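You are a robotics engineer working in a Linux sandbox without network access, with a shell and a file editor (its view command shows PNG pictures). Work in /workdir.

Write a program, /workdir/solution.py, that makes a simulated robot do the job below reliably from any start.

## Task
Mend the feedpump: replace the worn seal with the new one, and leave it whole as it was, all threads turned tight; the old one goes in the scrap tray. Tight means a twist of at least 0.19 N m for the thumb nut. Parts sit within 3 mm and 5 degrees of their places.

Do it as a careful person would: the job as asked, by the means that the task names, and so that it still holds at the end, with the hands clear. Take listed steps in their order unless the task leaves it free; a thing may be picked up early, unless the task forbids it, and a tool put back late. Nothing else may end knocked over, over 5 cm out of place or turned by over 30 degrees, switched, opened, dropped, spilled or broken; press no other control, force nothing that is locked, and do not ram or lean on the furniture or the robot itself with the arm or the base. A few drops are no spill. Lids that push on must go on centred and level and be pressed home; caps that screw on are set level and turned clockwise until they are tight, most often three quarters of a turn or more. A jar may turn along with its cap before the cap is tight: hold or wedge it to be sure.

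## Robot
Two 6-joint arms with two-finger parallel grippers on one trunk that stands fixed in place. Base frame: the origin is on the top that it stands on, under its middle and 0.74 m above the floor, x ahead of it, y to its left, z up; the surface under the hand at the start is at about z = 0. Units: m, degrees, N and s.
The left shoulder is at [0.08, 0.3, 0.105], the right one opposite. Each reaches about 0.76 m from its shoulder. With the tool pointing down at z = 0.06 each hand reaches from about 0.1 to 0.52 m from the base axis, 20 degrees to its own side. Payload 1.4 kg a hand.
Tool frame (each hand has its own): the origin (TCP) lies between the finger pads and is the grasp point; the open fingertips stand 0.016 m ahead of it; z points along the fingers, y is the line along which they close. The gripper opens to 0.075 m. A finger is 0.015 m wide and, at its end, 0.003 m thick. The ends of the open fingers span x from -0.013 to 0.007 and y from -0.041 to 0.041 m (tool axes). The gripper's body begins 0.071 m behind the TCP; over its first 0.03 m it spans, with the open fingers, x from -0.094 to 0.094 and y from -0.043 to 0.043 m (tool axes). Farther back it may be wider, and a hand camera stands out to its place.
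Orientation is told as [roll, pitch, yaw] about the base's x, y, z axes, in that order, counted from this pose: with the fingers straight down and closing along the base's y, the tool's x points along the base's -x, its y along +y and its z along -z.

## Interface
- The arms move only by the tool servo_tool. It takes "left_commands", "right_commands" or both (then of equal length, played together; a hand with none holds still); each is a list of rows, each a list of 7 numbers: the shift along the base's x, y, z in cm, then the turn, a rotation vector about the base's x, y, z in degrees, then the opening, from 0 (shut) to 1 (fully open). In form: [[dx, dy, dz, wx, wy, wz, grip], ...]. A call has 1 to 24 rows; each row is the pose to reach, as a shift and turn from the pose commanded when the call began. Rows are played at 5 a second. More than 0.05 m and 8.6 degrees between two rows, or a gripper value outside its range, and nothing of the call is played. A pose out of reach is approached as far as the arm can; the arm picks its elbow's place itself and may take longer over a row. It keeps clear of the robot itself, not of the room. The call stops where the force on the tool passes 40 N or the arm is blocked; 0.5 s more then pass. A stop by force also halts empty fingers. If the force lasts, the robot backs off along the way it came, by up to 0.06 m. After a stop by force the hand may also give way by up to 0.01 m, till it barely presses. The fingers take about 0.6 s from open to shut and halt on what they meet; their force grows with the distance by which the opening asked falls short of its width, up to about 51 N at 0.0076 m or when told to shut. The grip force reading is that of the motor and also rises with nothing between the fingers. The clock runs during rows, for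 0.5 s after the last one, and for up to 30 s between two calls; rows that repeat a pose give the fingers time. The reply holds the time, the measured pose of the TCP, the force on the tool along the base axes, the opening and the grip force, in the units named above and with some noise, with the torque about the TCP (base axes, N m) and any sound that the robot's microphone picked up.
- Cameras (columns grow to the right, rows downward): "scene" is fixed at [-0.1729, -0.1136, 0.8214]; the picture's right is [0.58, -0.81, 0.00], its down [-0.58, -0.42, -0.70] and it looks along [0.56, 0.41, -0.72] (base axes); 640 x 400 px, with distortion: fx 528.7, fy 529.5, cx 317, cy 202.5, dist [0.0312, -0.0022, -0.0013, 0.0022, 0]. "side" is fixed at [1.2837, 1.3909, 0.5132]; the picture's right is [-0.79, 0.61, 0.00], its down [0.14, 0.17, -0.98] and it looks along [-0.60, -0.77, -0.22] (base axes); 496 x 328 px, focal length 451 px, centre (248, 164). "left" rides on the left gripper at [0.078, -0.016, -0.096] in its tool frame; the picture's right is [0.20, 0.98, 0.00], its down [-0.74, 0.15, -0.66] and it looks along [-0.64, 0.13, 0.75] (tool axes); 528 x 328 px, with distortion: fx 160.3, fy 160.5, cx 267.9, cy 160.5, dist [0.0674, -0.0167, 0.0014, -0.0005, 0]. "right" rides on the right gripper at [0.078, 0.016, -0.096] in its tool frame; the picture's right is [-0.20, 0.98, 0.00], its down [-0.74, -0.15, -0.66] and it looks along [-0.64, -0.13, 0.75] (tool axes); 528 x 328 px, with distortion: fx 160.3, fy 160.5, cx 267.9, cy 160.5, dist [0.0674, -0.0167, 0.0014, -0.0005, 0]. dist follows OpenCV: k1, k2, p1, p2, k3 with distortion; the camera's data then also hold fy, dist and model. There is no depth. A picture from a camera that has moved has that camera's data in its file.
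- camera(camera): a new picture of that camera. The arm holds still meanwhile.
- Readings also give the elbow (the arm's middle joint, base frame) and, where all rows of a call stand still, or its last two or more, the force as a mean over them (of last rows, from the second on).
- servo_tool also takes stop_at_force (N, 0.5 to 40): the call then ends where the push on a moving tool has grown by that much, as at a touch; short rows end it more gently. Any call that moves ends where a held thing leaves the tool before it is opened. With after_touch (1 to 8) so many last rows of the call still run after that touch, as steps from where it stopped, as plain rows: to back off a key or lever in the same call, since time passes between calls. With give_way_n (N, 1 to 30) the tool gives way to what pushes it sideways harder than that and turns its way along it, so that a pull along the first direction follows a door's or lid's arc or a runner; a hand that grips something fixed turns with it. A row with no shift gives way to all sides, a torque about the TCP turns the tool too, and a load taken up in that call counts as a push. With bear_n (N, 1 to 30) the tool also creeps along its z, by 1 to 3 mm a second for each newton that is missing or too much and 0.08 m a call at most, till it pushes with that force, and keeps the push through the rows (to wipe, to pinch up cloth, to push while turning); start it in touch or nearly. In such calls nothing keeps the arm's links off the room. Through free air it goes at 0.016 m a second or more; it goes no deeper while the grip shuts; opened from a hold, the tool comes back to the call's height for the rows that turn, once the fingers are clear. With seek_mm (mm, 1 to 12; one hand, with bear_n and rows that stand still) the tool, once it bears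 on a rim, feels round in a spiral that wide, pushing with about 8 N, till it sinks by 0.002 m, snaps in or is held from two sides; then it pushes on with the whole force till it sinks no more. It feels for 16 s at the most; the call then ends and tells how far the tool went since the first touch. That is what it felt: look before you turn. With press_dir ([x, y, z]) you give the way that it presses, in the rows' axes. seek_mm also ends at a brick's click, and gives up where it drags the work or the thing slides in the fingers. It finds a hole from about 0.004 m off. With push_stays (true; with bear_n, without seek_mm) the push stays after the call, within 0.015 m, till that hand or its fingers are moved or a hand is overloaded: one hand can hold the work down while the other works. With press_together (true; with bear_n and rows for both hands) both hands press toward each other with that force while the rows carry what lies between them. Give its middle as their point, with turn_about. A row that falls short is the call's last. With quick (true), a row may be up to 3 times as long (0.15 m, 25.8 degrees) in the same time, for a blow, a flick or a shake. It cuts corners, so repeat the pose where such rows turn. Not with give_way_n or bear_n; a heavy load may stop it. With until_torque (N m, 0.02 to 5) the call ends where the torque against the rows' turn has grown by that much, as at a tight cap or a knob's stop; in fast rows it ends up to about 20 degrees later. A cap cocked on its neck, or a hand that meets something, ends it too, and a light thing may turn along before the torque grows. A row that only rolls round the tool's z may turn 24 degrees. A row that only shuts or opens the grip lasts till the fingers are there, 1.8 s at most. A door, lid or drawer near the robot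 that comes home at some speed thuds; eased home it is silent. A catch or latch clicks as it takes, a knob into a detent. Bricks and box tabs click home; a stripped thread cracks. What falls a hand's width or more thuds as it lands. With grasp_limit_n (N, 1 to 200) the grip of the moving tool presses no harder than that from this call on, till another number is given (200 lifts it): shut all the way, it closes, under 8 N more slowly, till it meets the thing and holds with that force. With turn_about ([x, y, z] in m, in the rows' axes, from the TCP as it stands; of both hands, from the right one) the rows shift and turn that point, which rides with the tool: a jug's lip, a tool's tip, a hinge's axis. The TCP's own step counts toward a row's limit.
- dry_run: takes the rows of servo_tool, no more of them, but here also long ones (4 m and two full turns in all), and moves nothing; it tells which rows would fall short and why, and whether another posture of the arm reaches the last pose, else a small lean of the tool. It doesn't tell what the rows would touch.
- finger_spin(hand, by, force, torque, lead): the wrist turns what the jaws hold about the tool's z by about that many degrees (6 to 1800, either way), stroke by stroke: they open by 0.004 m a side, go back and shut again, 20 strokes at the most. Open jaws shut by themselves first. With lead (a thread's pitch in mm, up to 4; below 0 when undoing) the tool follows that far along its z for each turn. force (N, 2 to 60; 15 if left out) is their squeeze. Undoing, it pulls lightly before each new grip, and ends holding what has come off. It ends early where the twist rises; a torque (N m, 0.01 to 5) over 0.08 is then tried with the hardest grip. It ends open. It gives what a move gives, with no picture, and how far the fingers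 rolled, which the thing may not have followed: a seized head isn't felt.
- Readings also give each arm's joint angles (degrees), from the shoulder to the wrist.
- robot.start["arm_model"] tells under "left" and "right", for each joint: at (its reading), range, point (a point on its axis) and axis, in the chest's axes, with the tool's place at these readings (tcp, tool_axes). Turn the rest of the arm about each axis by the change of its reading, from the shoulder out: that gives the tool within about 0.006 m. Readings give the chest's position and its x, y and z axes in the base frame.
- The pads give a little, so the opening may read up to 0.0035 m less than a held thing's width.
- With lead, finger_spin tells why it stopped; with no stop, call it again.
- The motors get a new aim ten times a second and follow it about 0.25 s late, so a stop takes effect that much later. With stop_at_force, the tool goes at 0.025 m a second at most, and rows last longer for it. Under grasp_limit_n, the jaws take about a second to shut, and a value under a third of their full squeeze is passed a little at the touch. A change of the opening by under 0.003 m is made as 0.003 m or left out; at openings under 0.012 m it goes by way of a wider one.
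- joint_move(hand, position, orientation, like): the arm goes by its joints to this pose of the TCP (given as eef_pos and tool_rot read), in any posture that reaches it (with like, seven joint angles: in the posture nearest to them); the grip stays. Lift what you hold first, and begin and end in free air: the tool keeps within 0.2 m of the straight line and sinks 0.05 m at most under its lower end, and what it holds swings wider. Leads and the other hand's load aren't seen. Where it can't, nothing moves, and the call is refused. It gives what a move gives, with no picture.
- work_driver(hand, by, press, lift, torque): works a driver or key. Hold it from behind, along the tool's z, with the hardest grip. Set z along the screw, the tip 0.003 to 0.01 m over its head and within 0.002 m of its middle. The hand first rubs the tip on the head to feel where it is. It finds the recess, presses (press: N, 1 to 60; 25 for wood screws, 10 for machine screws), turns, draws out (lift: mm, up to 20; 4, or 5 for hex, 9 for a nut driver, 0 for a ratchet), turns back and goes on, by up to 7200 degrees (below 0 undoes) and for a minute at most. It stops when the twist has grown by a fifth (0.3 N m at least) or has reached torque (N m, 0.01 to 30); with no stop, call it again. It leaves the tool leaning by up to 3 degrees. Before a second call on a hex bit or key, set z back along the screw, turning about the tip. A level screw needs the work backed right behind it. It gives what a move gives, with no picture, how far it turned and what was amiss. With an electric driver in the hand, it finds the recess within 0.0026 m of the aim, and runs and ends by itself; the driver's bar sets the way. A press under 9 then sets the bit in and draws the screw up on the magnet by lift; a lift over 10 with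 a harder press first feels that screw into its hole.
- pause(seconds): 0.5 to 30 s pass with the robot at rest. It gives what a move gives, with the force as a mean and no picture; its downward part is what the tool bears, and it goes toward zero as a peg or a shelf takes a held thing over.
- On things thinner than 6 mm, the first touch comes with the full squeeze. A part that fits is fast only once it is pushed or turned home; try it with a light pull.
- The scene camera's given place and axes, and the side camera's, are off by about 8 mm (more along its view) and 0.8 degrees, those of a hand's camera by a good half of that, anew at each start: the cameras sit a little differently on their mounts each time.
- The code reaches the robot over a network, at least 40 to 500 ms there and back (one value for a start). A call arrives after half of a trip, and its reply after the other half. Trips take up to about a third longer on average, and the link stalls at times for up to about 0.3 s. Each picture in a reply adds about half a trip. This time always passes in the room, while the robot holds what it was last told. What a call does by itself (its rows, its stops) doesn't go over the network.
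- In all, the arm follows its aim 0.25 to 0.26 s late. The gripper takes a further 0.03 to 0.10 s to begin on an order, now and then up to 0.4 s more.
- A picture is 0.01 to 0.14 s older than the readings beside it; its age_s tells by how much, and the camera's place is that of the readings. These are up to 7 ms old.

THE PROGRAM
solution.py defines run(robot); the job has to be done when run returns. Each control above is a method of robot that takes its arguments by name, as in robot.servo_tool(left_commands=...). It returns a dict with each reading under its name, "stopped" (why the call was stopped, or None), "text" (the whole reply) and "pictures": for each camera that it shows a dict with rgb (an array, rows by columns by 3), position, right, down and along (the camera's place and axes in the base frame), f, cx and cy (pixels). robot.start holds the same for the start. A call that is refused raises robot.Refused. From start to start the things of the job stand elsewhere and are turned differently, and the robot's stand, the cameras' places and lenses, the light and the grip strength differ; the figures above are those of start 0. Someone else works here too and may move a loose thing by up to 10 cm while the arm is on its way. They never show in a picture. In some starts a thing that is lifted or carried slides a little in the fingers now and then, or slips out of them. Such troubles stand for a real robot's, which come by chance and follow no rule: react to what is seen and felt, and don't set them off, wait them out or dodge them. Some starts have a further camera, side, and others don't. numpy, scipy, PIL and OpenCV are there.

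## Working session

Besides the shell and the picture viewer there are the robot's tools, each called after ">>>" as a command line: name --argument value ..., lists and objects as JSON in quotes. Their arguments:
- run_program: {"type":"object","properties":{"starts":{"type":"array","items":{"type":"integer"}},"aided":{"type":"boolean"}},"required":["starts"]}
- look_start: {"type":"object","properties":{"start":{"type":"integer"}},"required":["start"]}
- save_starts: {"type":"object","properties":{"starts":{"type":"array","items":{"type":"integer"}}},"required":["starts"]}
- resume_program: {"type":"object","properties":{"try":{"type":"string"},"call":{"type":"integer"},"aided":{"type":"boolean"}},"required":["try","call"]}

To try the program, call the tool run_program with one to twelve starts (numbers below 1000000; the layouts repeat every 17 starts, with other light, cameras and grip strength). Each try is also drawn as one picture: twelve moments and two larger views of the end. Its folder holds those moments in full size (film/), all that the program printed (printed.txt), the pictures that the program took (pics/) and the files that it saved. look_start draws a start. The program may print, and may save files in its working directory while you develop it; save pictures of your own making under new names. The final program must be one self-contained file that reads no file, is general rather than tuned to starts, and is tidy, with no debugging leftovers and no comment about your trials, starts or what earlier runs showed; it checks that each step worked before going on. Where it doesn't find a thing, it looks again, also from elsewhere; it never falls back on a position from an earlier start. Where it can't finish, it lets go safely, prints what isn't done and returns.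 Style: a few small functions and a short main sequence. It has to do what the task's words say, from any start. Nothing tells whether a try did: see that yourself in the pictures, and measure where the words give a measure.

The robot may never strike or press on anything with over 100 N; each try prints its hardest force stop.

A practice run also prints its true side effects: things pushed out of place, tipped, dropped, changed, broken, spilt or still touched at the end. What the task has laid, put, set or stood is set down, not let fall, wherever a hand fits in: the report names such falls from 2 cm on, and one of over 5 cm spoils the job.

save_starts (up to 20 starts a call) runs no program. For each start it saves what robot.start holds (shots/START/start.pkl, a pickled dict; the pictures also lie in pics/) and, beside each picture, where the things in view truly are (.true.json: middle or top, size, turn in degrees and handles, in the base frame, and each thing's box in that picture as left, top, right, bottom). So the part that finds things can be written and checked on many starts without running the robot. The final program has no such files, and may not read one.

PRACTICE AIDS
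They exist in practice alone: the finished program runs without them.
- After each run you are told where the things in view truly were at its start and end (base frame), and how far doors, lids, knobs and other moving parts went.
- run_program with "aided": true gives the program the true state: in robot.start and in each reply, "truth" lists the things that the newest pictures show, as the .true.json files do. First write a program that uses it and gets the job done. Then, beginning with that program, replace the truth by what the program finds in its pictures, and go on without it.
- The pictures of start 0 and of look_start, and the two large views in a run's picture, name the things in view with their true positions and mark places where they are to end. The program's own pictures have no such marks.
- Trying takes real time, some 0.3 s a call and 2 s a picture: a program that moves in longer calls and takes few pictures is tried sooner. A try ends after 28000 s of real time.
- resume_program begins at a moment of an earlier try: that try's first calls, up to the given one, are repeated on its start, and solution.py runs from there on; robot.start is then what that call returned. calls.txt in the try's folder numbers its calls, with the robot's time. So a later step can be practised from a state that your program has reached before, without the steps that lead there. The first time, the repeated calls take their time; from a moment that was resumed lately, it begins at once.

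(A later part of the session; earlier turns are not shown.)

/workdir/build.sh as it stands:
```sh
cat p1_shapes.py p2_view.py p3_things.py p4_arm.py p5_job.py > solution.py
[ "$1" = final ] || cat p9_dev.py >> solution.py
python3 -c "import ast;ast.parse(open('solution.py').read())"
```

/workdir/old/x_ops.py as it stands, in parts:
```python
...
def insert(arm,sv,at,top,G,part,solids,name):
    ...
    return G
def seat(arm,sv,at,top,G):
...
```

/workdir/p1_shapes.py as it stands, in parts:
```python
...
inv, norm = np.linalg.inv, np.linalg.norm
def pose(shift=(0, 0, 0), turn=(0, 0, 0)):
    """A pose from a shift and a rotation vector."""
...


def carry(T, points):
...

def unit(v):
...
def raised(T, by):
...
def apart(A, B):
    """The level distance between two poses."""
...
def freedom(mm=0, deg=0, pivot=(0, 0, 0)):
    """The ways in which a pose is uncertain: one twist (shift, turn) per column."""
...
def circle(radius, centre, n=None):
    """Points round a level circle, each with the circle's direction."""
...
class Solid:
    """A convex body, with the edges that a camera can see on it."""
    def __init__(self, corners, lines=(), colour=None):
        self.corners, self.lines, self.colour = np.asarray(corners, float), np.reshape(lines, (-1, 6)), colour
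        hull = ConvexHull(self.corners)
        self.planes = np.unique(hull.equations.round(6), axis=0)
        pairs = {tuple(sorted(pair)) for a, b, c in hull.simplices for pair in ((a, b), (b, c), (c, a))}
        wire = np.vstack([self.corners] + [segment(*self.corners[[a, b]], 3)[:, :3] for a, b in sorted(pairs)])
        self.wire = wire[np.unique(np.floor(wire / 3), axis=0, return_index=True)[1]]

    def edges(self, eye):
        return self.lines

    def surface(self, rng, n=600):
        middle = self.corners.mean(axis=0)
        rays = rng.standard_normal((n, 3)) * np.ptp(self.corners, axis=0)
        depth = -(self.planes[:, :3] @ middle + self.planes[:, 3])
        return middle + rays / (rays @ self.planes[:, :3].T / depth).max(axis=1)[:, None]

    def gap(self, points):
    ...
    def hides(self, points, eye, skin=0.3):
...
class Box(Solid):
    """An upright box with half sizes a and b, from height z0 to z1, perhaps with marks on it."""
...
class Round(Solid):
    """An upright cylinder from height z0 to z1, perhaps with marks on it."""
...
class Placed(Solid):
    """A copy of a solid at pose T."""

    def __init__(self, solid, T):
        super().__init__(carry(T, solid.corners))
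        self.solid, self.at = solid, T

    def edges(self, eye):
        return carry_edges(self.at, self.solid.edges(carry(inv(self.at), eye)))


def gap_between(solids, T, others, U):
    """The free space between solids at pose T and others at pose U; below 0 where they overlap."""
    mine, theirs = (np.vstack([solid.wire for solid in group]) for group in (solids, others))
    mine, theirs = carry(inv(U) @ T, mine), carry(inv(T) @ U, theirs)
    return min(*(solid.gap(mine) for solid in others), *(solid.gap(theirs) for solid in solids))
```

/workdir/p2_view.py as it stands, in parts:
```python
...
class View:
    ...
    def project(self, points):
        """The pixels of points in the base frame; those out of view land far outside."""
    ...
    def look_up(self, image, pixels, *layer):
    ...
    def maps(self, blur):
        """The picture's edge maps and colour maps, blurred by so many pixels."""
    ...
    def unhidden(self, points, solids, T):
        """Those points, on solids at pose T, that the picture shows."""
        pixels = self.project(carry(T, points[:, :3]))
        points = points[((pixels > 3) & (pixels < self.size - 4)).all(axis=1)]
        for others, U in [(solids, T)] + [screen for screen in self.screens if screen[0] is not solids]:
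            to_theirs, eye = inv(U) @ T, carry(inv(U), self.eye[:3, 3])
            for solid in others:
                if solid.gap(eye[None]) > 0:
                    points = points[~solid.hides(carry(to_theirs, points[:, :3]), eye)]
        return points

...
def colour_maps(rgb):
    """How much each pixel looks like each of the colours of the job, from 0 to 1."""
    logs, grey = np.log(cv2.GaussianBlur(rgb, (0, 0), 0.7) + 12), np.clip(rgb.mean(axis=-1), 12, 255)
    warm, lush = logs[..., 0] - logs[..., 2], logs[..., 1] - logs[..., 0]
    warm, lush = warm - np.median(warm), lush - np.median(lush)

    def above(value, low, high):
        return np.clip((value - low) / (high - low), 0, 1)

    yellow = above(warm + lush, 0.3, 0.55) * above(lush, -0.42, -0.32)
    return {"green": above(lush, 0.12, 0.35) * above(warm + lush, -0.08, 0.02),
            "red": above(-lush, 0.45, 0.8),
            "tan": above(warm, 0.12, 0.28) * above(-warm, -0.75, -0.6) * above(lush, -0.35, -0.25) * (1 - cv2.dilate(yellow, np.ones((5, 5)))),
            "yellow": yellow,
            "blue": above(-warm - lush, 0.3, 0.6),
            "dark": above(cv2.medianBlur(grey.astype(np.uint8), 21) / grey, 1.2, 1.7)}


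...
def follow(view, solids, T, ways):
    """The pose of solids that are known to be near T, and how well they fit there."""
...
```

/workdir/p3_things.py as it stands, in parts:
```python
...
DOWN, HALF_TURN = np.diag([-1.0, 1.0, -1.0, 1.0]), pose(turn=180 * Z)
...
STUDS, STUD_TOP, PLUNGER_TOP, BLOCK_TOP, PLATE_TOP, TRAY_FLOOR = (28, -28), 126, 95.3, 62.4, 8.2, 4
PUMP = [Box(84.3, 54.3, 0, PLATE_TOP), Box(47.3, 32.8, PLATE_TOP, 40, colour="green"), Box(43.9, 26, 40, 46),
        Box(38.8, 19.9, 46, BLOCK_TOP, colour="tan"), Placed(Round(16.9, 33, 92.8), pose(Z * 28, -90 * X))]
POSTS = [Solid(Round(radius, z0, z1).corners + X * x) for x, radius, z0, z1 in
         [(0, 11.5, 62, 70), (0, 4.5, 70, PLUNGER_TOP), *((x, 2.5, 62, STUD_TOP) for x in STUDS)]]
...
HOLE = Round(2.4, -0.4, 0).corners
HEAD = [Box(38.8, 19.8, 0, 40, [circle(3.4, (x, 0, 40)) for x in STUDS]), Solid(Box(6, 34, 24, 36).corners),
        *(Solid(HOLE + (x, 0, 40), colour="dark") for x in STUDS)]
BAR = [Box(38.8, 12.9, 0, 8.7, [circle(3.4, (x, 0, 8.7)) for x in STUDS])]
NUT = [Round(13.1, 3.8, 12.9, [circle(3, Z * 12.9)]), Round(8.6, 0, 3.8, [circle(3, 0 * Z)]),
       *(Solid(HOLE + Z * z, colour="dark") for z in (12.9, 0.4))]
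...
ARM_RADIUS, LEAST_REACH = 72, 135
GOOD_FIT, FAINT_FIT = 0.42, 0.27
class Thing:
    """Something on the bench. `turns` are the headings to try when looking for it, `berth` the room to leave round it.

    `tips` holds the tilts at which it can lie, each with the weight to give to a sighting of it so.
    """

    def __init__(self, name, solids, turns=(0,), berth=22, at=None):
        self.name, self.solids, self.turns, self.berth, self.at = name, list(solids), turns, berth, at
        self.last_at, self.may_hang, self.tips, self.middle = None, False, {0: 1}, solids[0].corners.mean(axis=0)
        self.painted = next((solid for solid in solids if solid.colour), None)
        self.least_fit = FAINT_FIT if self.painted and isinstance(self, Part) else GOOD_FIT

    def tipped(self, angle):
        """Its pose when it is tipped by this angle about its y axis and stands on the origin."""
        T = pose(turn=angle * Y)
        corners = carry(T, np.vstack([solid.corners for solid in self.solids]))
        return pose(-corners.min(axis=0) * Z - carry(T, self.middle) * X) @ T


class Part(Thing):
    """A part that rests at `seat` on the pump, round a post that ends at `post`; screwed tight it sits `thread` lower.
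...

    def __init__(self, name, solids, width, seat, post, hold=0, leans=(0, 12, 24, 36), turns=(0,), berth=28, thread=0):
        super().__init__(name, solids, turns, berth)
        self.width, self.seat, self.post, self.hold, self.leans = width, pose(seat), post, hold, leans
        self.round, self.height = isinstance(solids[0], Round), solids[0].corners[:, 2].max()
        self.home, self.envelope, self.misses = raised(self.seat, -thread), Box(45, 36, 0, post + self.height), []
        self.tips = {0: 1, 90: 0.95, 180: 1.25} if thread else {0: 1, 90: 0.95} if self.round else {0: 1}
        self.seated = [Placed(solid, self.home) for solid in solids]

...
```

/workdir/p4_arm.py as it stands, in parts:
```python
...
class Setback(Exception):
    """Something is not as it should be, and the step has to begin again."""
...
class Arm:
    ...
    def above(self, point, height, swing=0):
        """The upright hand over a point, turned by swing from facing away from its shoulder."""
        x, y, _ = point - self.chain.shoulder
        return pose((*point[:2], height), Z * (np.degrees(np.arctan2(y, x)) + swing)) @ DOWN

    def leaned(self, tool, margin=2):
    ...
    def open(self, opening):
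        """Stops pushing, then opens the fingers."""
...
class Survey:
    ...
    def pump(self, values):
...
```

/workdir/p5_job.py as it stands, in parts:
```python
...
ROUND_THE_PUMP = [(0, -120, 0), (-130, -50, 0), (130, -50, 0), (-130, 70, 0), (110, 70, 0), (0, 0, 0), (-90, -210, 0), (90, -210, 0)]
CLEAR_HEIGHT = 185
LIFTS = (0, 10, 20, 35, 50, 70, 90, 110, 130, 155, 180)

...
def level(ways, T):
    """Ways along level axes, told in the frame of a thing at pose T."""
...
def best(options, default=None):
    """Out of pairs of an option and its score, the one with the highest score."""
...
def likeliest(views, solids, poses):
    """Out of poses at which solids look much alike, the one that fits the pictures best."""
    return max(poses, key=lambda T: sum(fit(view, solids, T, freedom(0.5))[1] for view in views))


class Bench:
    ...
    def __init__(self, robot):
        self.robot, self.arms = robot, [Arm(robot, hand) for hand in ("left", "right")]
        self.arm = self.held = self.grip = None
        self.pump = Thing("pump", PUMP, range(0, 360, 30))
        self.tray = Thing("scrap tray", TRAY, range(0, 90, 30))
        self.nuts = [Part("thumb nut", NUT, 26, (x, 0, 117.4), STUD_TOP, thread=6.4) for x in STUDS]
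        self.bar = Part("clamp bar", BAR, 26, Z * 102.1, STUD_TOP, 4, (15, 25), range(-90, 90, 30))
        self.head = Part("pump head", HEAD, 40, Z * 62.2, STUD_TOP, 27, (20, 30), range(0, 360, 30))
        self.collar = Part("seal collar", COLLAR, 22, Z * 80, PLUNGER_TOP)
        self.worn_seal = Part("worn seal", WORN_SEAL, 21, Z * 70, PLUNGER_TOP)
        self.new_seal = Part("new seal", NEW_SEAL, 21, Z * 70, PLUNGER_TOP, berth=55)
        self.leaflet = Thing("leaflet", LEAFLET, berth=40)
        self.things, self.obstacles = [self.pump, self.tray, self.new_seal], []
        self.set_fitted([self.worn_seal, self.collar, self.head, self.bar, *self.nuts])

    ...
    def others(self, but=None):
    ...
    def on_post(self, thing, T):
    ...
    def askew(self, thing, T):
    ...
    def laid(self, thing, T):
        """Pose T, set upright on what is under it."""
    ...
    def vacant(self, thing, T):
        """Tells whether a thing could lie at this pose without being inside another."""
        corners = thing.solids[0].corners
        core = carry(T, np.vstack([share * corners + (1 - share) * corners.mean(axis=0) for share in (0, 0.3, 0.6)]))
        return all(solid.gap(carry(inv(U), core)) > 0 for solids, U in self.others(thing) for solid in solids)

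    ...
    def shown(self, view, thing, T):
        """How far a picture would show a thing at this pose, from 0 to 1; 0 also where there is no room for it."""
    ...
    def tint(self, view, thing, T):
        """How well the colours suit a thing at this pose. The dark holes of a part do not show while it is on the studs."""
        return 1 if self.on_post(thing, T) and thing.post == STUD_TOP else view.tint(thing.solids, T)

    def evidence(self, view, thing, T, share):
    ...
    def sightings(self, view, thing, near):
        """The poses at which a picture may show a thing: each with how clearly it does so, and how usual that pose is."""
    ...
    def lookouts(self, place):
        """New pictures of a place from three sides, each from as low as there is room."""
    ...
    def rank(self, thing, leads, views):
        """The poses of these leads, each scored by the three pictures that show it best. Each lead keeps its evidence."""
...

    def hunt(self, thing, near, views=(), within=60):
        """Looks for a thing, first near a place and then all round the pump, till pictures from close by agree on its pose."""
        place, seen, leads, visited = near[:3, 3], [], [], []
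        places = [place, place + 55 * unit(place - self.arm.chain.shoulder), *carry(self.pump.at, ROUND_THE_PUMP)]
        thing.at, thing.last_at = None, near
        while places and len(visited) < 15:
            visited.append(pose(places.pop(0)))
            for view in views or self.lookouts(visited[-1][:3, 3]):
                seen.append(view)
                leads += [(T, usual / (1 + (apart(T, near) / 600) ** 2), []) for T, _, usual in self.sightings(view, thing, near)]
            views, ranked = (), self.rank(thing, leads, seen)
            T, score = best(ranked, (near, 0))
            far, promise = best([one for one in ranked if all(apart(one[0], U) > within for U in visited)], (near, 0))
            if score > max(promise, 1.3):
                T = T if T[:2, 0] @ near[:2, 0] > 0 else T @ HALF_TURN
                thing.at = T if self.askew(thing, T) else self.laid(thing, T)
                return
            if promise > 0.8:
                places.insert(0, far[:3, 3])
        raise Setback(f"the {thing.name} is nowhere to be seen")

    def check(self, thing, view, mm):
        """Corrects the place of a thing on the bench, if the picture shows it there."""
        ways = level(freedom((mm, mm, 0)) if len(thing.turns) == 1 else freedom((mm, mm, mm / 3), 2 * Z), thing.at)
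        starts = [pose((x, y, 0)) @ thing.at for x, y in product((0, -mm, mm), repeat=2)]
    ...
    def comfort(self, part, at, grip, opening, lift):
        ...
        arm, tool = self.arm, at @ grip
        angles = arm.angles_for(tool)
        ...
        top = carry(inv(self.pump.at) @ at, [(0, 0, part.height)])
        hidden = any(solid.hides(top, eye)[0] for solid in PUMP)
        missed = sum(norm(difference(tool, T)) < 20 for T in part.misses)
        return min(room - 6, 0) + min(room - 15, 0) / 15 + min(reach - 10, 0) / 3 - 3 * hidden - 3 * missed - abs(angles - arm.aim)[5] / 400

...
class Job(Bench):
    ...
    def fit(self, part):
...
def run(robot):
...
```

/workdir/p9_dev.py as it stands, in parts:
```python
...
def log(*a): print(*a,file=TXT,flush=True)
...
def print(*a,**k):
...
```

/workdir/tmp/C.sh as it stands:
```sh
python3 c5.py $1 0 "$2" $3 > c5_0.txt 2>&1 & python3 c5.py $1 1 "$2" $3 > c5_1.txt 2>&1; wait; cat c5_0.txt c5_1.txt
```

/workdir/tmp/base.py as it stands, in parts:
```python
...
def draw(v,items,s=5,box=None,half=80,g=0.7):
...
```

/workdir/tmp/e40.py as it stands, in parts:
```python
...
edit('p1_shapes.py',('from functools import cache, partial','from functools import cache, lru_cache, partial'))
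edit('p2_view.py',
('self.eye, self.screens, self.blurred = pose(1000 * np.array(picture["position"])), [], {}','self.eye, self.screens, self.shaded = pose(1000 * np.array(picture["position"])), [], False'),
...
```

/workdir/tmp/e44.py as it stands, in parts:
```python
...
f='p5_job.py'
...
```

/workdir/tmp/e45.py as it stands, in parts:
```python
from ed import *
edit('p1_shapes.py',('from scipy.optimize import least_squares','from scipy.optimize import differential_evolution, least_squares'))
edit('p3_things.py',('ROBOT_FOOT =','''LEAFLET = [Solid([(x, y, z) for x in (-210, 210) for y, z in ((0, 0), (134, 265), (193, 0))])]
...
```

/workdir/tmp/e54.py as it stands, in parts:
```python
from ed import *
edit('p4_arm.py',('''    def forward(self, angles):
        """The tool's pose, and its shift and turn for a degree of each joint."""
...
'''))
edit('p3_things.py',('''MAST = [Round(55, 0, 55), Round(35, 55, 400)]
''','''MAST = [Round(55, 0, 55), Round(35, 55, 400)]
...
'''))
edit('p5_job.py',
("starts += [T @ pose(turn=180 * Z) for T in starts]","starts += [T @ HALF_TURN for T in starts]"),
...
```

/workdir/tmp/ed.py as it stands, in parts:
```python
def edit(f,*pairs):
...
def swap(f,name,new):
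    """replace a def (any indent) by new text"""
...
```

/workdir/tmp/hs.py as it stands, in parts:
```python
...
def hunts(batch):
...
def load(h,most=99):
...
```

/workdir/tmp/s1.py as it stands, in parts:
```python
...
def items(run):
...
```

```bash
cd /workdir/tmp; cat > e55.py <<'E'
from ed import *
edit('p1_shapes.py',('''    """A copy of a solid at pose T."""

    def __init__(self, solid, T):
        super().__init__(carry(T, solid.corners))
''','''    """A copy of a solid at pose T, with a colour of its own."""

    def __init__(self, solid, T, colour=None):
        super().__init__(carry(T, solid.corners), colour=colour)
'''))
swap('p2_view.py','patches','''
    def patches(self, solid, height, near):
        """Places on the bench under patches of the solid's colour at this height, the likeliest by size and nearness first."""
        _, _, stats, middles = cv2.connectedComponentsWithStats((self.maps(0)[1][solid.colour] > 0.5).astype(np.uint8))
        lens = np.array([[self.f[0], 0, self.centre[0]], [0, self.f[1], self.centre[1]], [0, 0, 1]])
        rays = np.c_[cv2.undistortPoints(middles[:, None], lens, self.dist)[:, 0], np.ones(len(middles))] @ self.eye[:3, :3].T
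        depths = (height - self.eye[2, 3]) / np.minimum(rays[:, 2], -0.01)
        spots = (self.eye[:3, 3] + rays * depths[:, None]) * (1, 1, 0)
        sizes = stats[:, cv2.CC_STAT_AREA] * (depths / self.f[0]) ** 2 / np.sort(np.ptp(solid.corners, axis=0))[1:].prod()
        odd = np.abs(np.log(sizes)) + norm(spots - near[:3, 3], axis=1) / 200
        return [pose(spots[k]) for k in np.argsort(odd) if k and stats[k, cv2.CC_STAT_AREA] > 3 and norm(spots[k]) < 900]
''')
swap('p2_view.py','paint','''
    def paint(self, solids, T, holes=True):
        """The colour of each coloured solid in view, with points on its visible faces. Dark holes do not show in the shade."""
        rng = np.random.default_rng(0)
        painted = [solid for solid in solids if solid.colour and (holes and not self.shaded or solid.colour != "dark")]
        paint = [(solid.colour, self.unhidden(solid.surface(rng), solids, T)[:80]) for solid in painted]
        return [(colour, points) for colour, points in paint if len(points) > 3]
''')
swap('p2_view.py','tint','''
    def tints(self, solids, T, holes=True):
        """For each coloured solid in view, the share of it that has its colour in the picture."""
        return [self.look_up(self.maps(0)[1][colour], self.project(carry(T, points))).mean() for colour, points in self.paint(solids, T, holes)]
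''')
edit('p2_view.py',('''            "dark": above(''','''            "black": above(np.median(grey) / grey, 1.2, 1.6),
            "dark": above('''))
edit('p3_things.py',('''HEAD = [Box(38.8, 19.8, 0, 40, [circle(3.4, (x, 0, 40)) for x in STUDS]), Solid(Box(6, 34, 24, 36).corners),
        *(Solid(HOLE + (x, 0, 40), colour="dark") for x in STUDS)]
BAR = [Box(38.8, 12.9, 0, 8.7, [circle(3.4, (x, 0, 8.7)) for x in STUDS])]
''','''OUTLET, INLET = pose(Z * 30, X * 90), pose(Z * 30, X * -90)
HEAD = [Box(38.8, 19.8, 0, 40, [circle(11.5, 0 * Z), *(circle(3.4, (x, 0, z)) for x in STUDS for z in (0, 40))]),
        *(Placed(Round(7, 20, 25.5), side) for side in (OUTLET, INLET)),
        Placed(Round(4.6, 25.5, 31), OUTLET, "red"), Placed(Round(4.6, 25.5, 31), INLET),
        *(Solid(HOLE + (-28, 0, z), colour="dark") for z in (40, 0.4))]
BAR = [Box(38.8, 12.9, 0, 8.7, [circle(3.4, (x, 0, z)) for x in STUDS for z in (0, 8.7)], "black"),
       *(Solid(HOLE + (-28, 0, z), colour="dark") for z in (8.7, 0.4))]
'''),
('''    `tips` holds the tilts at which it can lie, each with the weight to give to a sighting of it so.
''','''    `tips` holds the tilts about its x and y at which it can lie, each with the weight to give to a sighting of it so.
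'''),
('''        self.last_at, self.may_hang, self.tips, self.middle = None, False, {0: 1}, solids[0].corners.mean(axis=0)
        self.painted = next((solid for solid in solids if solid.colour), None)
        self.least_fit = FAINT_FIT if self.painted and isinstance(self, Part) else GOOD_FIT

    def tipped(self, angle):
        """Its pose when it is tipped by this angle about its y axis and stands on the origin."""
        T = pose(turn=angle * Y)
''','''        self.last_at, self.may_hang, self.tips, self.least_fit = None, False, {(0, 0): 1}, GOOD_FIT
        self.middle, self.painted = solids[0].corners.mean(axis=0), [solid for solid in solids if solid.colour]

    def tipped(self, tip):
        """Its pose when it is tipped so and lies on the origin."""
        T = pose(turn=(*tip, 0))
'''),
("pose(-corners.min(axis=0) * Z - carry(T, self.middle) * X) @ T","pose(-corners.min(axis=0) * Z - carry(T, self.middle) * (X + Y)) @ T"),
("def __init__(self, name, solids, width, seat, post, hold=0,","def __init__(self, name, solids, tips, width, seat, post, hold=0,"),
('''        self.home, self.envelope, self.misses = raised(self.seat, -thread), Box(45, 36, 0, post + self.height), []
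        self.tips = {0: 1, 90: 0.95, 180: 1.25} if thread else {0: 1, 90: 0.95} if self.round else {0: 1}
''','''        size = norm(solids[0].corners - self.middle, axis=1).max()
        self.home, self.envelope = raised(self.seat, -thread), Box(28 + size, 12 + size, 0, post + 1.4 * size)
        self.tips, self.least_fit, self.misses = {**self.tips, **tips}, FAINT_FIT, []
'''))
edit('p4_arm.py',('''        x, y, _ = point - self.chain.shoulder
        return pose((*point[:2], height), Z * (np.degrees(np.arctan2(y, x)) + swing)) @ DOWN
''','''        out = (point - self.chain.shoulder) * (1, 1, 0)
        x, y, _ = out * max(1, LEAST_REACH / norm(out))
        return pose(self.chain.shoulder + (x, y, height), Z * (np.degrees(np.arctan2(y, x)) + swing)) @ DOWN
'''))
edit('p5_job.py',
('Part("thumb nut", NUT, 26,','Part("thumb nut", NUT, {(0, 90): 0.95, (0, 180): 1.25}, 26,'),
('Part("clamp bar", BAR, 26,','Part("clamp bar", BAR, {(90, 0): 0.95}, 26,'),
('range(-90, 90, 30))','ALL_ROUND)'),
('''Part("pump head", HEAD, 40, Z * 62.2, STUD_TOP, 27, (20, 30), range(0, 360, 30))''',
 '''Part("pump head", HEAD, dict.fromkeys([(0, 180), (0, 90), (0, -90), (64, 0), (-64, 0)], 0.95),
                         40, Z * 62.2, STUD_TOP, 27, (20, 30), ALL_ROUND)'''),
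('Thing("pump", PUMP, range(0, 360, 30))','Thing("pump", PUMP, ALL_ROUND)'),
('COLLAR, 22,','COLLAR, {(0, 90): 0.95}, 22,'),('WORN_SEAL, 21,','WORN_SEAL, {(0, 90): 0.95}, 21,'),('NEW_SEAL, 21,','NEW_SEAL, {(0, 90): 0.95}, 21,'),
("CLEAR_HEIGHT = 185\n","CLEAR_HEIGHT, ALL_ROUND = 185, range(0, 360, 30)\n"),
("sum(fit(view, solids, T, freedom(0.5))[1] for view in views))","sum(fit(view, solids, T, freedom(0.5))[1] + sum(view.tints(solids, T)) for view in views))"),
("for solids, U in self.others(thing) for solid in solids)","for solids, U in self.others(thing) for solid in solids if solid not in POSTS)"),
("        return 1 if self.on_post(thing, T) and thing.post == STUD_TOP else view.tint(thing.solids, T)\n",
 "        return min(1, 2.5 * max(view.tints(thing.solids, T, holes=not self.on_post(thing, T)), default=1))\n"),
)
swap('p5_job.py','guesses','''
    def marked(self, view, thing, rest, turns, near):
        """Poses of a thing that lies as in `rest`, at which one of its colours meets a patch in the picture; the likeliest patch first."""
        for k, solid in product(range(8), thing.painted):
            mark = carry(rest, solid.corners).mean(axis=0)
            for spot in view.patches(solid, mark[2], near)[k:k + 1]:
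                poses = [self.laid(thing, spot @ pose(turn=Z * turn) @ pose(-mark)) @ rest for turn in turns]
                yield [T for T in poses if len(view.unhidden(solid.corners, thing.solids, T))]

    def hanging(self, part):
        """Poses of a part that has caught on a post."""
        posts, holes = ([part.seat[0, 3]], [0]) if part.round else [(0, *STUDS)] * 2
        heights = np.arange(part.post, part.seat[2, 3] + 4, -max(8, part.height / 2.5))
        return [self.pump.at @ pose((post, 0, height), Z * turn) @ pose(X * hole) for post, hole, height, turn in product(posts, holes, heights, part.turns)]

    def guesses(self, view, thing, near):
        """Rough poses of a thing that is somewhere near a place, in groups: the poses, how uncertain they are, how usual."""
        for tip, usual in thing.tips.items():
            rest = thing.tipped(tip)
            spots = list(self.marked(view, thing, rest, ALL_ROUND if 90 in tip else thing.turns, near))
            for group in [spots[:1], spots[1:2], spots[2:]] if 90 in tip else [spots]:
                yield sum(group, []), level(freedom((12, 12, 1), (0.3, 0.3, 15)), rest), usual
            if len(thing.tips) > 1 and not thing.round and not any(tip):
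                yield sum(spots, []), freedom((12, 12, 4), 10, thing.middle), 0.85
            if thing.may_hang and thing is not self.head and tip[1] != 90:
                deck = max((part.seat[2, 3] + part.height for part in self.fitted if not part.round), default=BLOCK_TOP)
                lying = [self.pump.at @ pose((x, y, deck), Z * turn) @ rest for x, y, turn in product(range(-30, 31, 10), (-12, 0, 12), thing.turns)]
                yield lying, freedom((6, 6, 2), 8, thing.middle), 0.9
        if thing.may_hang:
            yield [self.pump.at @ thing.seat], freedom(2), 1.1
            yield self.hanging(thing), freedom((3, 3, 5), (15, 15, 10), thing.middle), 0.85
''')
swap('p5_job.py','hunt','''
    def hunt(self, thing, near, views=(), within=60):
        """Looks for a thing, first near a place and then all round the pump, till pictures from close by agree on its pose."""
        place, seen, leads, visited = near[:3, 3], [], [], []
        places = [place, place + 55 * unit((place - self.arm.chain.shoulder) * (1, 1, 0)), *carry(self.pump.at, ROUND_THE_PUMP)]
        thing.at, thing.last_at = None, near
        while places and len(visited) < 15:
            visited.append(pose(places.pop(0)))
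            for view in views or self.lookouts(visited[-1][:3, 3]):
                seen.append(view)
                leads += [(T, usual / (1 + (apart(T, near) / 600) ** 2), []) for T, _, usual in self.sightings(view, thing, near)]
            views, ranked = (), self.rank(thing, leads, seen)
            T, score = best(ranked, (near, 0))
            far, promise = best([one for one in ranked if all(apart(one[0], U) > within for U in visited)], (near, 0))
            if score > max(promise, 1.3):
                flips = [pose(thing.middle, turn) @ pose(-thing.middle) for turn in (0 * Z, *(180 * np.eye(3)))]
                if thing in (self.head, self.bar):
                    T = likeliest(seen, thing.solids, [T @ flip for flip in flips if thing is self.head or (T @ flip)[2, 2] > -0.3])
                thing.at = T if self.askew(thing, T) else self.laid(thing, T)
                return
            if promise > 0.8:
                places.insert(0, far[:3, 3])
        raise Setback(f"the {thing.name} is nowhere to be seen")
''')
E
sleep 120; cat base030.txt c5_0.txt c5_1.txt | cut -c1-100
```

```text
34.1.1  bar [  1 -12 115  90] WRONG 1.40 other 1.28 [ 0.  2. 10.] t50 v6/6 62s
36.1.1  bar [-107  -57    5  180] OK 1.89 other 0.94  v6/6 81s
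36.1.2  bar [-105  -57    5  180] OK 1.84 other 0.80  v3/3 36s
36.2.1 head [-183  -13   20    0] OK 1.39 other 0.28  v3/3 28s
37.3.1 head [ 56 155  27  64] none 0.91 other 0.91 [ -58. -150.   80.] t62 v6/6 58s
37.3.2 head [ 56 155  27  64] none 0.00 other 0.00 [ -51. -157.   57.] t0 v6/6 33s
37.3.3 head [ 56 155  27  64] none 0.00 other 0.00 [ -51. -157.   57.] t0 v6/6 33s
38.3.1 head [-32  -4 115  37] WRONG 1.48 other 1.48 [ 27.  -2. -32.] t0 v6/6 90s
38.3.2 head [-28  -3 110   7] none 0.35 other 0.35 [ -27.   74. -100.] t32 v6/6 41s
39.1.1  bar [  74 -115    5    0] OK 2.39 other 0.87  v3/3 39s
39.2.1  bar [ 47 -73   5   0] OK 2.27 other 1.25  v6/6 69s
39.2.2  bar [ 41 -68   5   0] OK 2.26 other 0.54  v3/3 29s
39.2.3  bar [ 38 -69   5   0] OK 2.16 other 0.43  v3/3 30s
39.3.1 head [-146 -121   20    0] OK 2.12 other 0.25  v3/3 33s
44.1.1  bar [-146  -93    5    0] OK 2.48 other 0.00  v3/3 49s
44.2.1  bar [-143  -98    5    0] OK 2.42 other 0.00  v3/3 49s
44.3.1 head [-62 146  27  64] WRONG 1.54 other 1.54 [  62. -146.   54.] t0 v6/6 61s
44.3.2 head [-62 146  27  64] none 0.75 other 0.75 [ -72. -215.  -15.] t17 v6/6 35s
44.3.3 head [-62 146  27  64] none 0.53 other 0.53 [ -63. -194.    7.] t10 v6/6 37s
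45.1.1  bar [  72 -110    5    0] OK 2.13 other 1.06  v3/3 43s
45.2.1  bar [  41 -137    5    0] OK 2.44 other 1.10  v6/6 87s
45.3.1 head [-117 -106   39   90] none 1.16 other 1.16 [113. 105.  45.] t0 v6/6 78s
45.3.2 head [-124 -120   39   90] none 0.54 other 0.54 [192.  40. -19.] t23 v6/6 36s
45.3.3 head [-148 -131   39   90] none 0.50 other 0.50 [216.  54. -15.] t20 v6/6 36s
47.1.1  bar [ -61 -115    5    0] OK 2.37 other 1.12  v6/6 73s
47.1.2  bar [100 -98   5   0] OK 2.48 other 0.90  v3/3 33s
47.2.1  bar [  65 -174    5    0] OK 1.60 other 1.34  v4/4 51s
```

```bash
cd /workdir/tmp; while pgrep -f c5.py >/dev/null; do sleep 5; done; tail -9 base030.txt | cut -c1-90; python3 e55.py && cd .. && sh build.sh && cd tmp && timeout 500 sh C.sh 030 "k in ('38.3.1','45.3.1','47.3.1','49.3.1','42.1.1','36.2.1')" | cut -c1-110
```

```text
49.1.1  bar [-65 -72   5   0] OK 1.68 other 1.66  v3/5 31s
49.1.2  bar [ 28 -90   5   0] OK 2.19 other 0.56  v5/5 61s
49.3.1 head [-27  -1 110  16] none 1.02 other 0.97 [ 11.  -2. -10.] t28 v6/6 74s
49.3.2 head [-199 -111   20    0] OK 1.75 other 0.00  v3/4 21s
good 10 of 19

real	17m13.097s
user	33m41.443s
sys	0m3.051s
Still running in the background as job /tmp/bash_jobs.1000/fe6b559f50fe (pid 13332).
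```

```bash
sleep 100; cd /workdir/tmp; cat c5_0.txt c5_1.txt | cut -c1-120
```

```text
36.2.1 head [-183  -13   20    0] weak 1.29 other 0.32  v3/3 129s
45.3.1 head [-117 -106   39   90] weak 1.26 other 0.47  v6/6 276s
```

```bash
pkill -f c5.py; cd /workdir/tmp; cat > t4.py <<'E'
exec(open('/workdir/tmp/hs.py').read())
import cProfile,pstats
h=[h for h in hunts('030') if h['key']=='45.3.1'][0]
j,part,near,vs=load(h,2)
print([len(g[0]) for g in j.guesses(vs[0],part,near)])
cProfile.run('j.sightings(vs[0],part,near)','p.prof')
s=pstats.Stats('p.prof'); s.sort_stats('cumtime'); 
for f,(cc,nc,tt,ct,_) in sorted(s.stats.items(),key=lambda x:-x[1][3])[:22]: print(f[2],nc,'%.1f %.1f'%(tt,ct))
E
python3 t4.py
```

```text
[96, 96, 93, 9, 6, 90, 93, 82, 88, 1, 432]
<built-in method builtins.exec> 1 0.0 41.5
<module> 1 0.0 41.5
sightings 1 0.0 41.5
find 11 0.0 36.9
search 1127 1.2 35.7
<built-in method builtins.sorted> 9451 0.0 32.6
<genexpr> 1097 0.0 32.6
unhidden 6305 2.5 30.8
hides 340470 13.0 20.9
paint 1213 0.1 19.1
edges 1372 0.0 10.2
<method 'reduce' of 'numpy.ufunc' objects> 1433790 8.7 8.7
<method 'max' of 'numpy.ndarray' objects> 697436 0.3 4.7
<method 'min' of 'numpy.ndarray' objects> 689848 0.3 4.5
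_amax 697436 0.2 4.4
_amin 689848 0.2 4.2
guesses 12 0.0 3.9
marked 114 0.0 3.9
look_up 9030 2.3 3.6
gap 349372 1.4 2.8
carry 467951 2.2 2.3
inv 188592 1.0 2.2
```

```bash
cd /workdir/tmp; cat > e56.py <<'E'
from ed import *
edit('p1_shapes.py',('''return_index=True)[1]]

    def edges(self, eye):
        return self.lines

    def surface(self, rng, n=600):
        middle = self.corners.mean(axis=0)
        rays = rng.standard_normal((n, 3)) * np.ptp(self.corners, axis=0)
        depth = -(self.planes[:, :3] @ middle + self.planes[:, 3])
        return middle + rays / (rays @ self.planes[:, :3].T / depth).max(axis=1)[:, None]
''','''return_index=True)[1]]
        self.middle = self.corners.mean(axis=0)
        self.size = norm(self.corners - self.middle, axis=1).max()
        rays = np.random.default_rng(0).standard_normal((int(min(30 * self.size, 600)), 3)) * np.ptp(self.corners, axis=0)
        depths = -(self.planes[:, :3] @ self.middle + self.planes[:, 3])
        self.surface = self.middle + rays / (rays @ self.planes[:, :3].T / depths).max(axis=1)[:, None]

    def edges(self, eye):
        return self.lines
'''),
('''def gap_between(''','''def hidden(points, eye, solids):
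    """Which of the points these solids hide from the eye."""
    sight, mask = points.mean(axis=0) - eye, np.zeros(len(points), bool)
    spread, middles = norm(points - eye - sight, axis=1).max(), np.array([solid.middle for solid in solids]) - eye
    misses = norm(middles - np.outer(np.clip(middles @ sight / (sight @ sight), 0, 1), sight), axis=1)
    for solid, miss in zip(solids, misses):
        if miss < solid.size + spread and solid.gap(eye[None]) > 0:
            mask[~mask] = solid.hides(points[~mask], eye)
    return mask


def gap_between('''))
edit('p2_view.py',('''            to_theirs, eye = inv(U) @ T, carry(inv(U), self.eye[:3, 3])
            for solid in others:
                if solid.gap(eye[None]) > 0:
                    points = points[~solid.hides(carry(to_theirs, points[:, :3]), eye)]
''','''            if len(points):
                to_theirs = inv(U)
                points = points[~hidden(carry(to_theirs @ T, points[:, :3]), carry(to_theirs, self.eye[:3, 3]), others)]
'''),("        rng = np.random.default_rng(0)\n        painted","        painted"),("solid.surface(rng)","solid.surface"))
edit('p3_things.py',("solids[0].corners.mean(axis=0), [solid for solid in solids if solid.colour]","solids[0].middle, [solid for solid in solids if solid.colour]"),
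("        size = norm(solids[0].corners - self.middle, axis=1).max()\n","        size = solids[0].size\n"),
('''        self.round, self.height = isinstance(solids[0], Round), solids[0].corners[:, 2].max()
''',''),
('''    def tipped(self''','''XX'''),('''
XX''','''        self.round, self.height = isinstance(solids[0], Round), solids[0].corners[:, 2].max()

    def tipped(self'''))
edit('p5_job.py',('''        hidden = any(solid.hides(top, eye)[0] for solid in PUMP)
''',''),("- 3 * hidden - 3","- 3 * hidden(top, eye, PUMP)[0] - 3"),
('''            spots = list(self.marked(view, thing, rest, ALL_ROUND if 90 in tip else thing.turns, near))
            for group in [spots[:1], spots[1:2], spots[2:]] if 90 in tip else [spots]:
''','''            spots = self.marked(view, thing, rest, ALL_ROUND if 90 in tip else thing.turns, near)
            for group in [spots[:1], spots[1:2], spots[2:]] if thing.round and 90 in tip else [spots]:
'''),
('''        corners = thing.solids[0].corners
        core = carry(T, np.vstack([share * corners + (1 - share) * corners.mean(axis=0) for share in (0, 0.3, 0.6)]))
''','''        core = carry(T, np.vstack([share * thing.solids[0].corners + (1 - share) * thing.middle for share in (0, 0.3, 0.6)]))
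'''))
swap('p5_job.py','marked','''
    def marked(self, view, thing, rest, turns, near):
        """Poses of a thing that lies as in `rest`, with one of its colours on a patch in the picture: a list for each patch."""
        spots = [[] for _ in range(8)]
        for solid in thing.painted:
            mark = carry(rest, solid.middle)
            for poses, spot in zip(spots, view.patches(solid, mark[2], near)):
                turned = [self.laid(thing, spot @ pose(turn=Z * turn) @ pose(-mark)) @ rest for turn in turns]
                poses += [T for T in turned if len(view.unhidden(solid.corners, thing.solids, T))]
        return [poses for poses in spots if poses]
''')
E
python3 e56.py; python3 t4.py | head -14
```

```text
Traceback (most recent call last):
  File "/workdir/tmp/t4.py", line 4, in <module>
    j,part,near,vs=load(h,2)
                   ~~~~^^^^^
  File "<string>", line 39, in load
  File "<string>", line 183, in fit_pump
  File "<string>", line 156, in fit
  File "<string>", line 62, in edges
  File "<string>", line 57, in unhidden
  File "<string>", line 151, in hidden
AttributeError: 'Solid' object has no attribute 'middle'
```

```bash
cd /workdir/tmp; cat >> lp.py <<'E'
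def _ga(s,k):
    if k in('middle','size','surface') and 'corners' in s.__dict__:
        Solid.__init__(s,s.corners,s.lines,s.colour); return s.__dict__[k]
    raise AttributeError(k)
Solid.__getattr__=_ga
E
python3 t4.py | head -16
```

```text
[96, 96, 93, 105, 93, 82, 88, 1, 432]
<built-in method builtins.exec> 1 0.0 16.9
<module> 1 0.0 16.9
sightings 1 0.0 16.9
find 9 0.0 15.6
search 1119 1.0 15.0
<built-in method builtins.sorted> 9123 0.0 13.7
<genexpr> 1095 0.0 13.7
unhidden 6141 0.5 8.6
hidden 50374 1.2 6.4
edges 1304 0.0 5.9
paint 1181 0.0 3.0
look_up 8808 1.9 3.0
hides 37477 1.8 2.9
<method 'reduce' of 'numpy.ufunc' objects> 401700 2.0 2.0
project 14694 0.6 1.2
```

```bash
cd /workdir/tmp; timeout 570 sh C.sh 030 "k in ('34.1.1','38.3.1','45.3.1','47.3.1','49.3.1','42.1.1','36.2.1','43.1.1','44.3.1','49.1.1','38.3.2','47.2.1')" >/dev/null; cat c5_0.txt c5_1.txt | cut -c1-110
```

```text
34.1.1  bar [  1 -12 115  90] OK 1.92 other 0.78  v3/6 68s
36.2.1 head [-183  -13   20    0] weak 1.28 other 0.24  v3/3 53s
38.3.1 head [-32  -4 115  37] OK 1.48 other 0.72  v6/6 139s
38.3.2 head [-28  -3 110   7] none 0.76 other 0.76 [-59. 103. -84.] t64 v6/6 85s
42.1.1  bar [-88 -62  13  90] OK 2.37 other 1.02  v6/6 100s
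44.3.1 head [-62 146  27  64] none 0.84 other 0.84 [ 268. -146.    8.] t37 v6/6 123s
45.3.1 head [-117 -106   39   90] weak 1.25 other 0.56  v6/6 113s
47.2.1  bar [  65 -174    5    0] OK 1.55 other 0.68  v4/4 76s
47.3.1 head [ -70 -122   20  180] none 0.61 other 0.61 [ 47. 119. 109.] t8 v6/6 97s
49.1.1  bar [-65 -72   5   0] OK 1.68 other 0.00  v3/5 39s
49.3.1 head [-27  -1 110  16] OK 1.32 other 0.61  v3/6 68s
good 3 of 6
```

```bash
cd /workdir/tmp; cat > t5.py <<'E'
exec(open('/workdir/tmp/hs.py').read())
H={h['key']:h for h in hunts('030')}; ims=[]
for key,tip,yaws in (('47.3.1',(0,180),(179,-1)),('44.3.1',(64,0),(-83,97)),('36.2.1',(0,0),(24,204))):
    h=H[key]; j,part,near,vs=load(h,6); row=[]
    C=[j.pump.at@pose((*h['truth'][:2],0),Z*y)@part.tipped((s*tip[0],tip[1])) for y in yaws for s in ((1,-1) if tip[0] else (1,))]
    R=[[follow(v,part.solids,T,freedom(3,2,part.middle)) for v in vs] for T in C]
    k=np.argmax([sum(r[1] for r in rr) for rr in R])
    for rr in R: print(key,[ '%.2f*%.2f*%.2f'%(s,j.tint(v,part,T),j.shown(v,part,T)) for v,(T,s) in zip(vs,rr)])
    o=np.argsort([-len(v.edges(part.solids,T)) for v,(T,s) in zip(vs,R[k])])[:3]
    ims.append(np.hstack([draw(vs[i],[(vs[i].edges(part.solids,R[k][i][0])[::2] if len(vs[i].edges(part.solids,R[k][i][0])) else np.zeros((1,6)),R[k][i][0])],s=2,half=80) for i in o]))
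cv2.imwrite('o.png',np.vstack(ims))
E
python3 t5.py
```

```text
47.3.1 ['0.49*0.84*0.00', '0.54*1.00*0.00', '0.49*0.17*0.00', '0.00*1.00*0.00', '0.55*0.55*0.00', '0.56*0.02*0.00']
47.3.1 ['0.51*1.00*0.00', '0.54*1.00*0.00', '0.49*1.00*0.00', '0.00*1.00*0.00', '0.56*1.00*0.00', '0.56*1.00*0.00']
44.3.1 ['0.20*1.00*0.00', '0.68*1.00*0.00', '0.22*1.00*0.00', '0.27*1.00*0.00', '0.40*1.00*0.00', '0.23*1.00*0.00']
44.3.1 ['0.63*1.00*0.00', '0.74*1.00*0.00', '0.59*1.00*0.00', '0.60*1.00*0.00', '0.52*1.00*0.00', '0.73*1.00*0.00']
44.3.1 ['0.63*0.00*0.00', '0.74*1.00*0.00', '0.59*0.00*0.00', '0.61*0.00*0.00', '0.51*0.40*0.00', '0.74*0.00*0.00']
44.3.1 ['0.18*1.00*0.00', '0.65*0.00*0.00', '0.26*0.88*0.00', '0.09*1.00*0.00', '0.47*0.00*0.00', '0.25*0.00*0.00']
36.2.1 ['0.47*1.00*1.00', '0.42*1.00*1.00', '0.35*1.00*1.00']
36.2.1 ['0.47*1.00*1.00', '0.43*1.00*1.00', '0.39*0.01*1.00']
```

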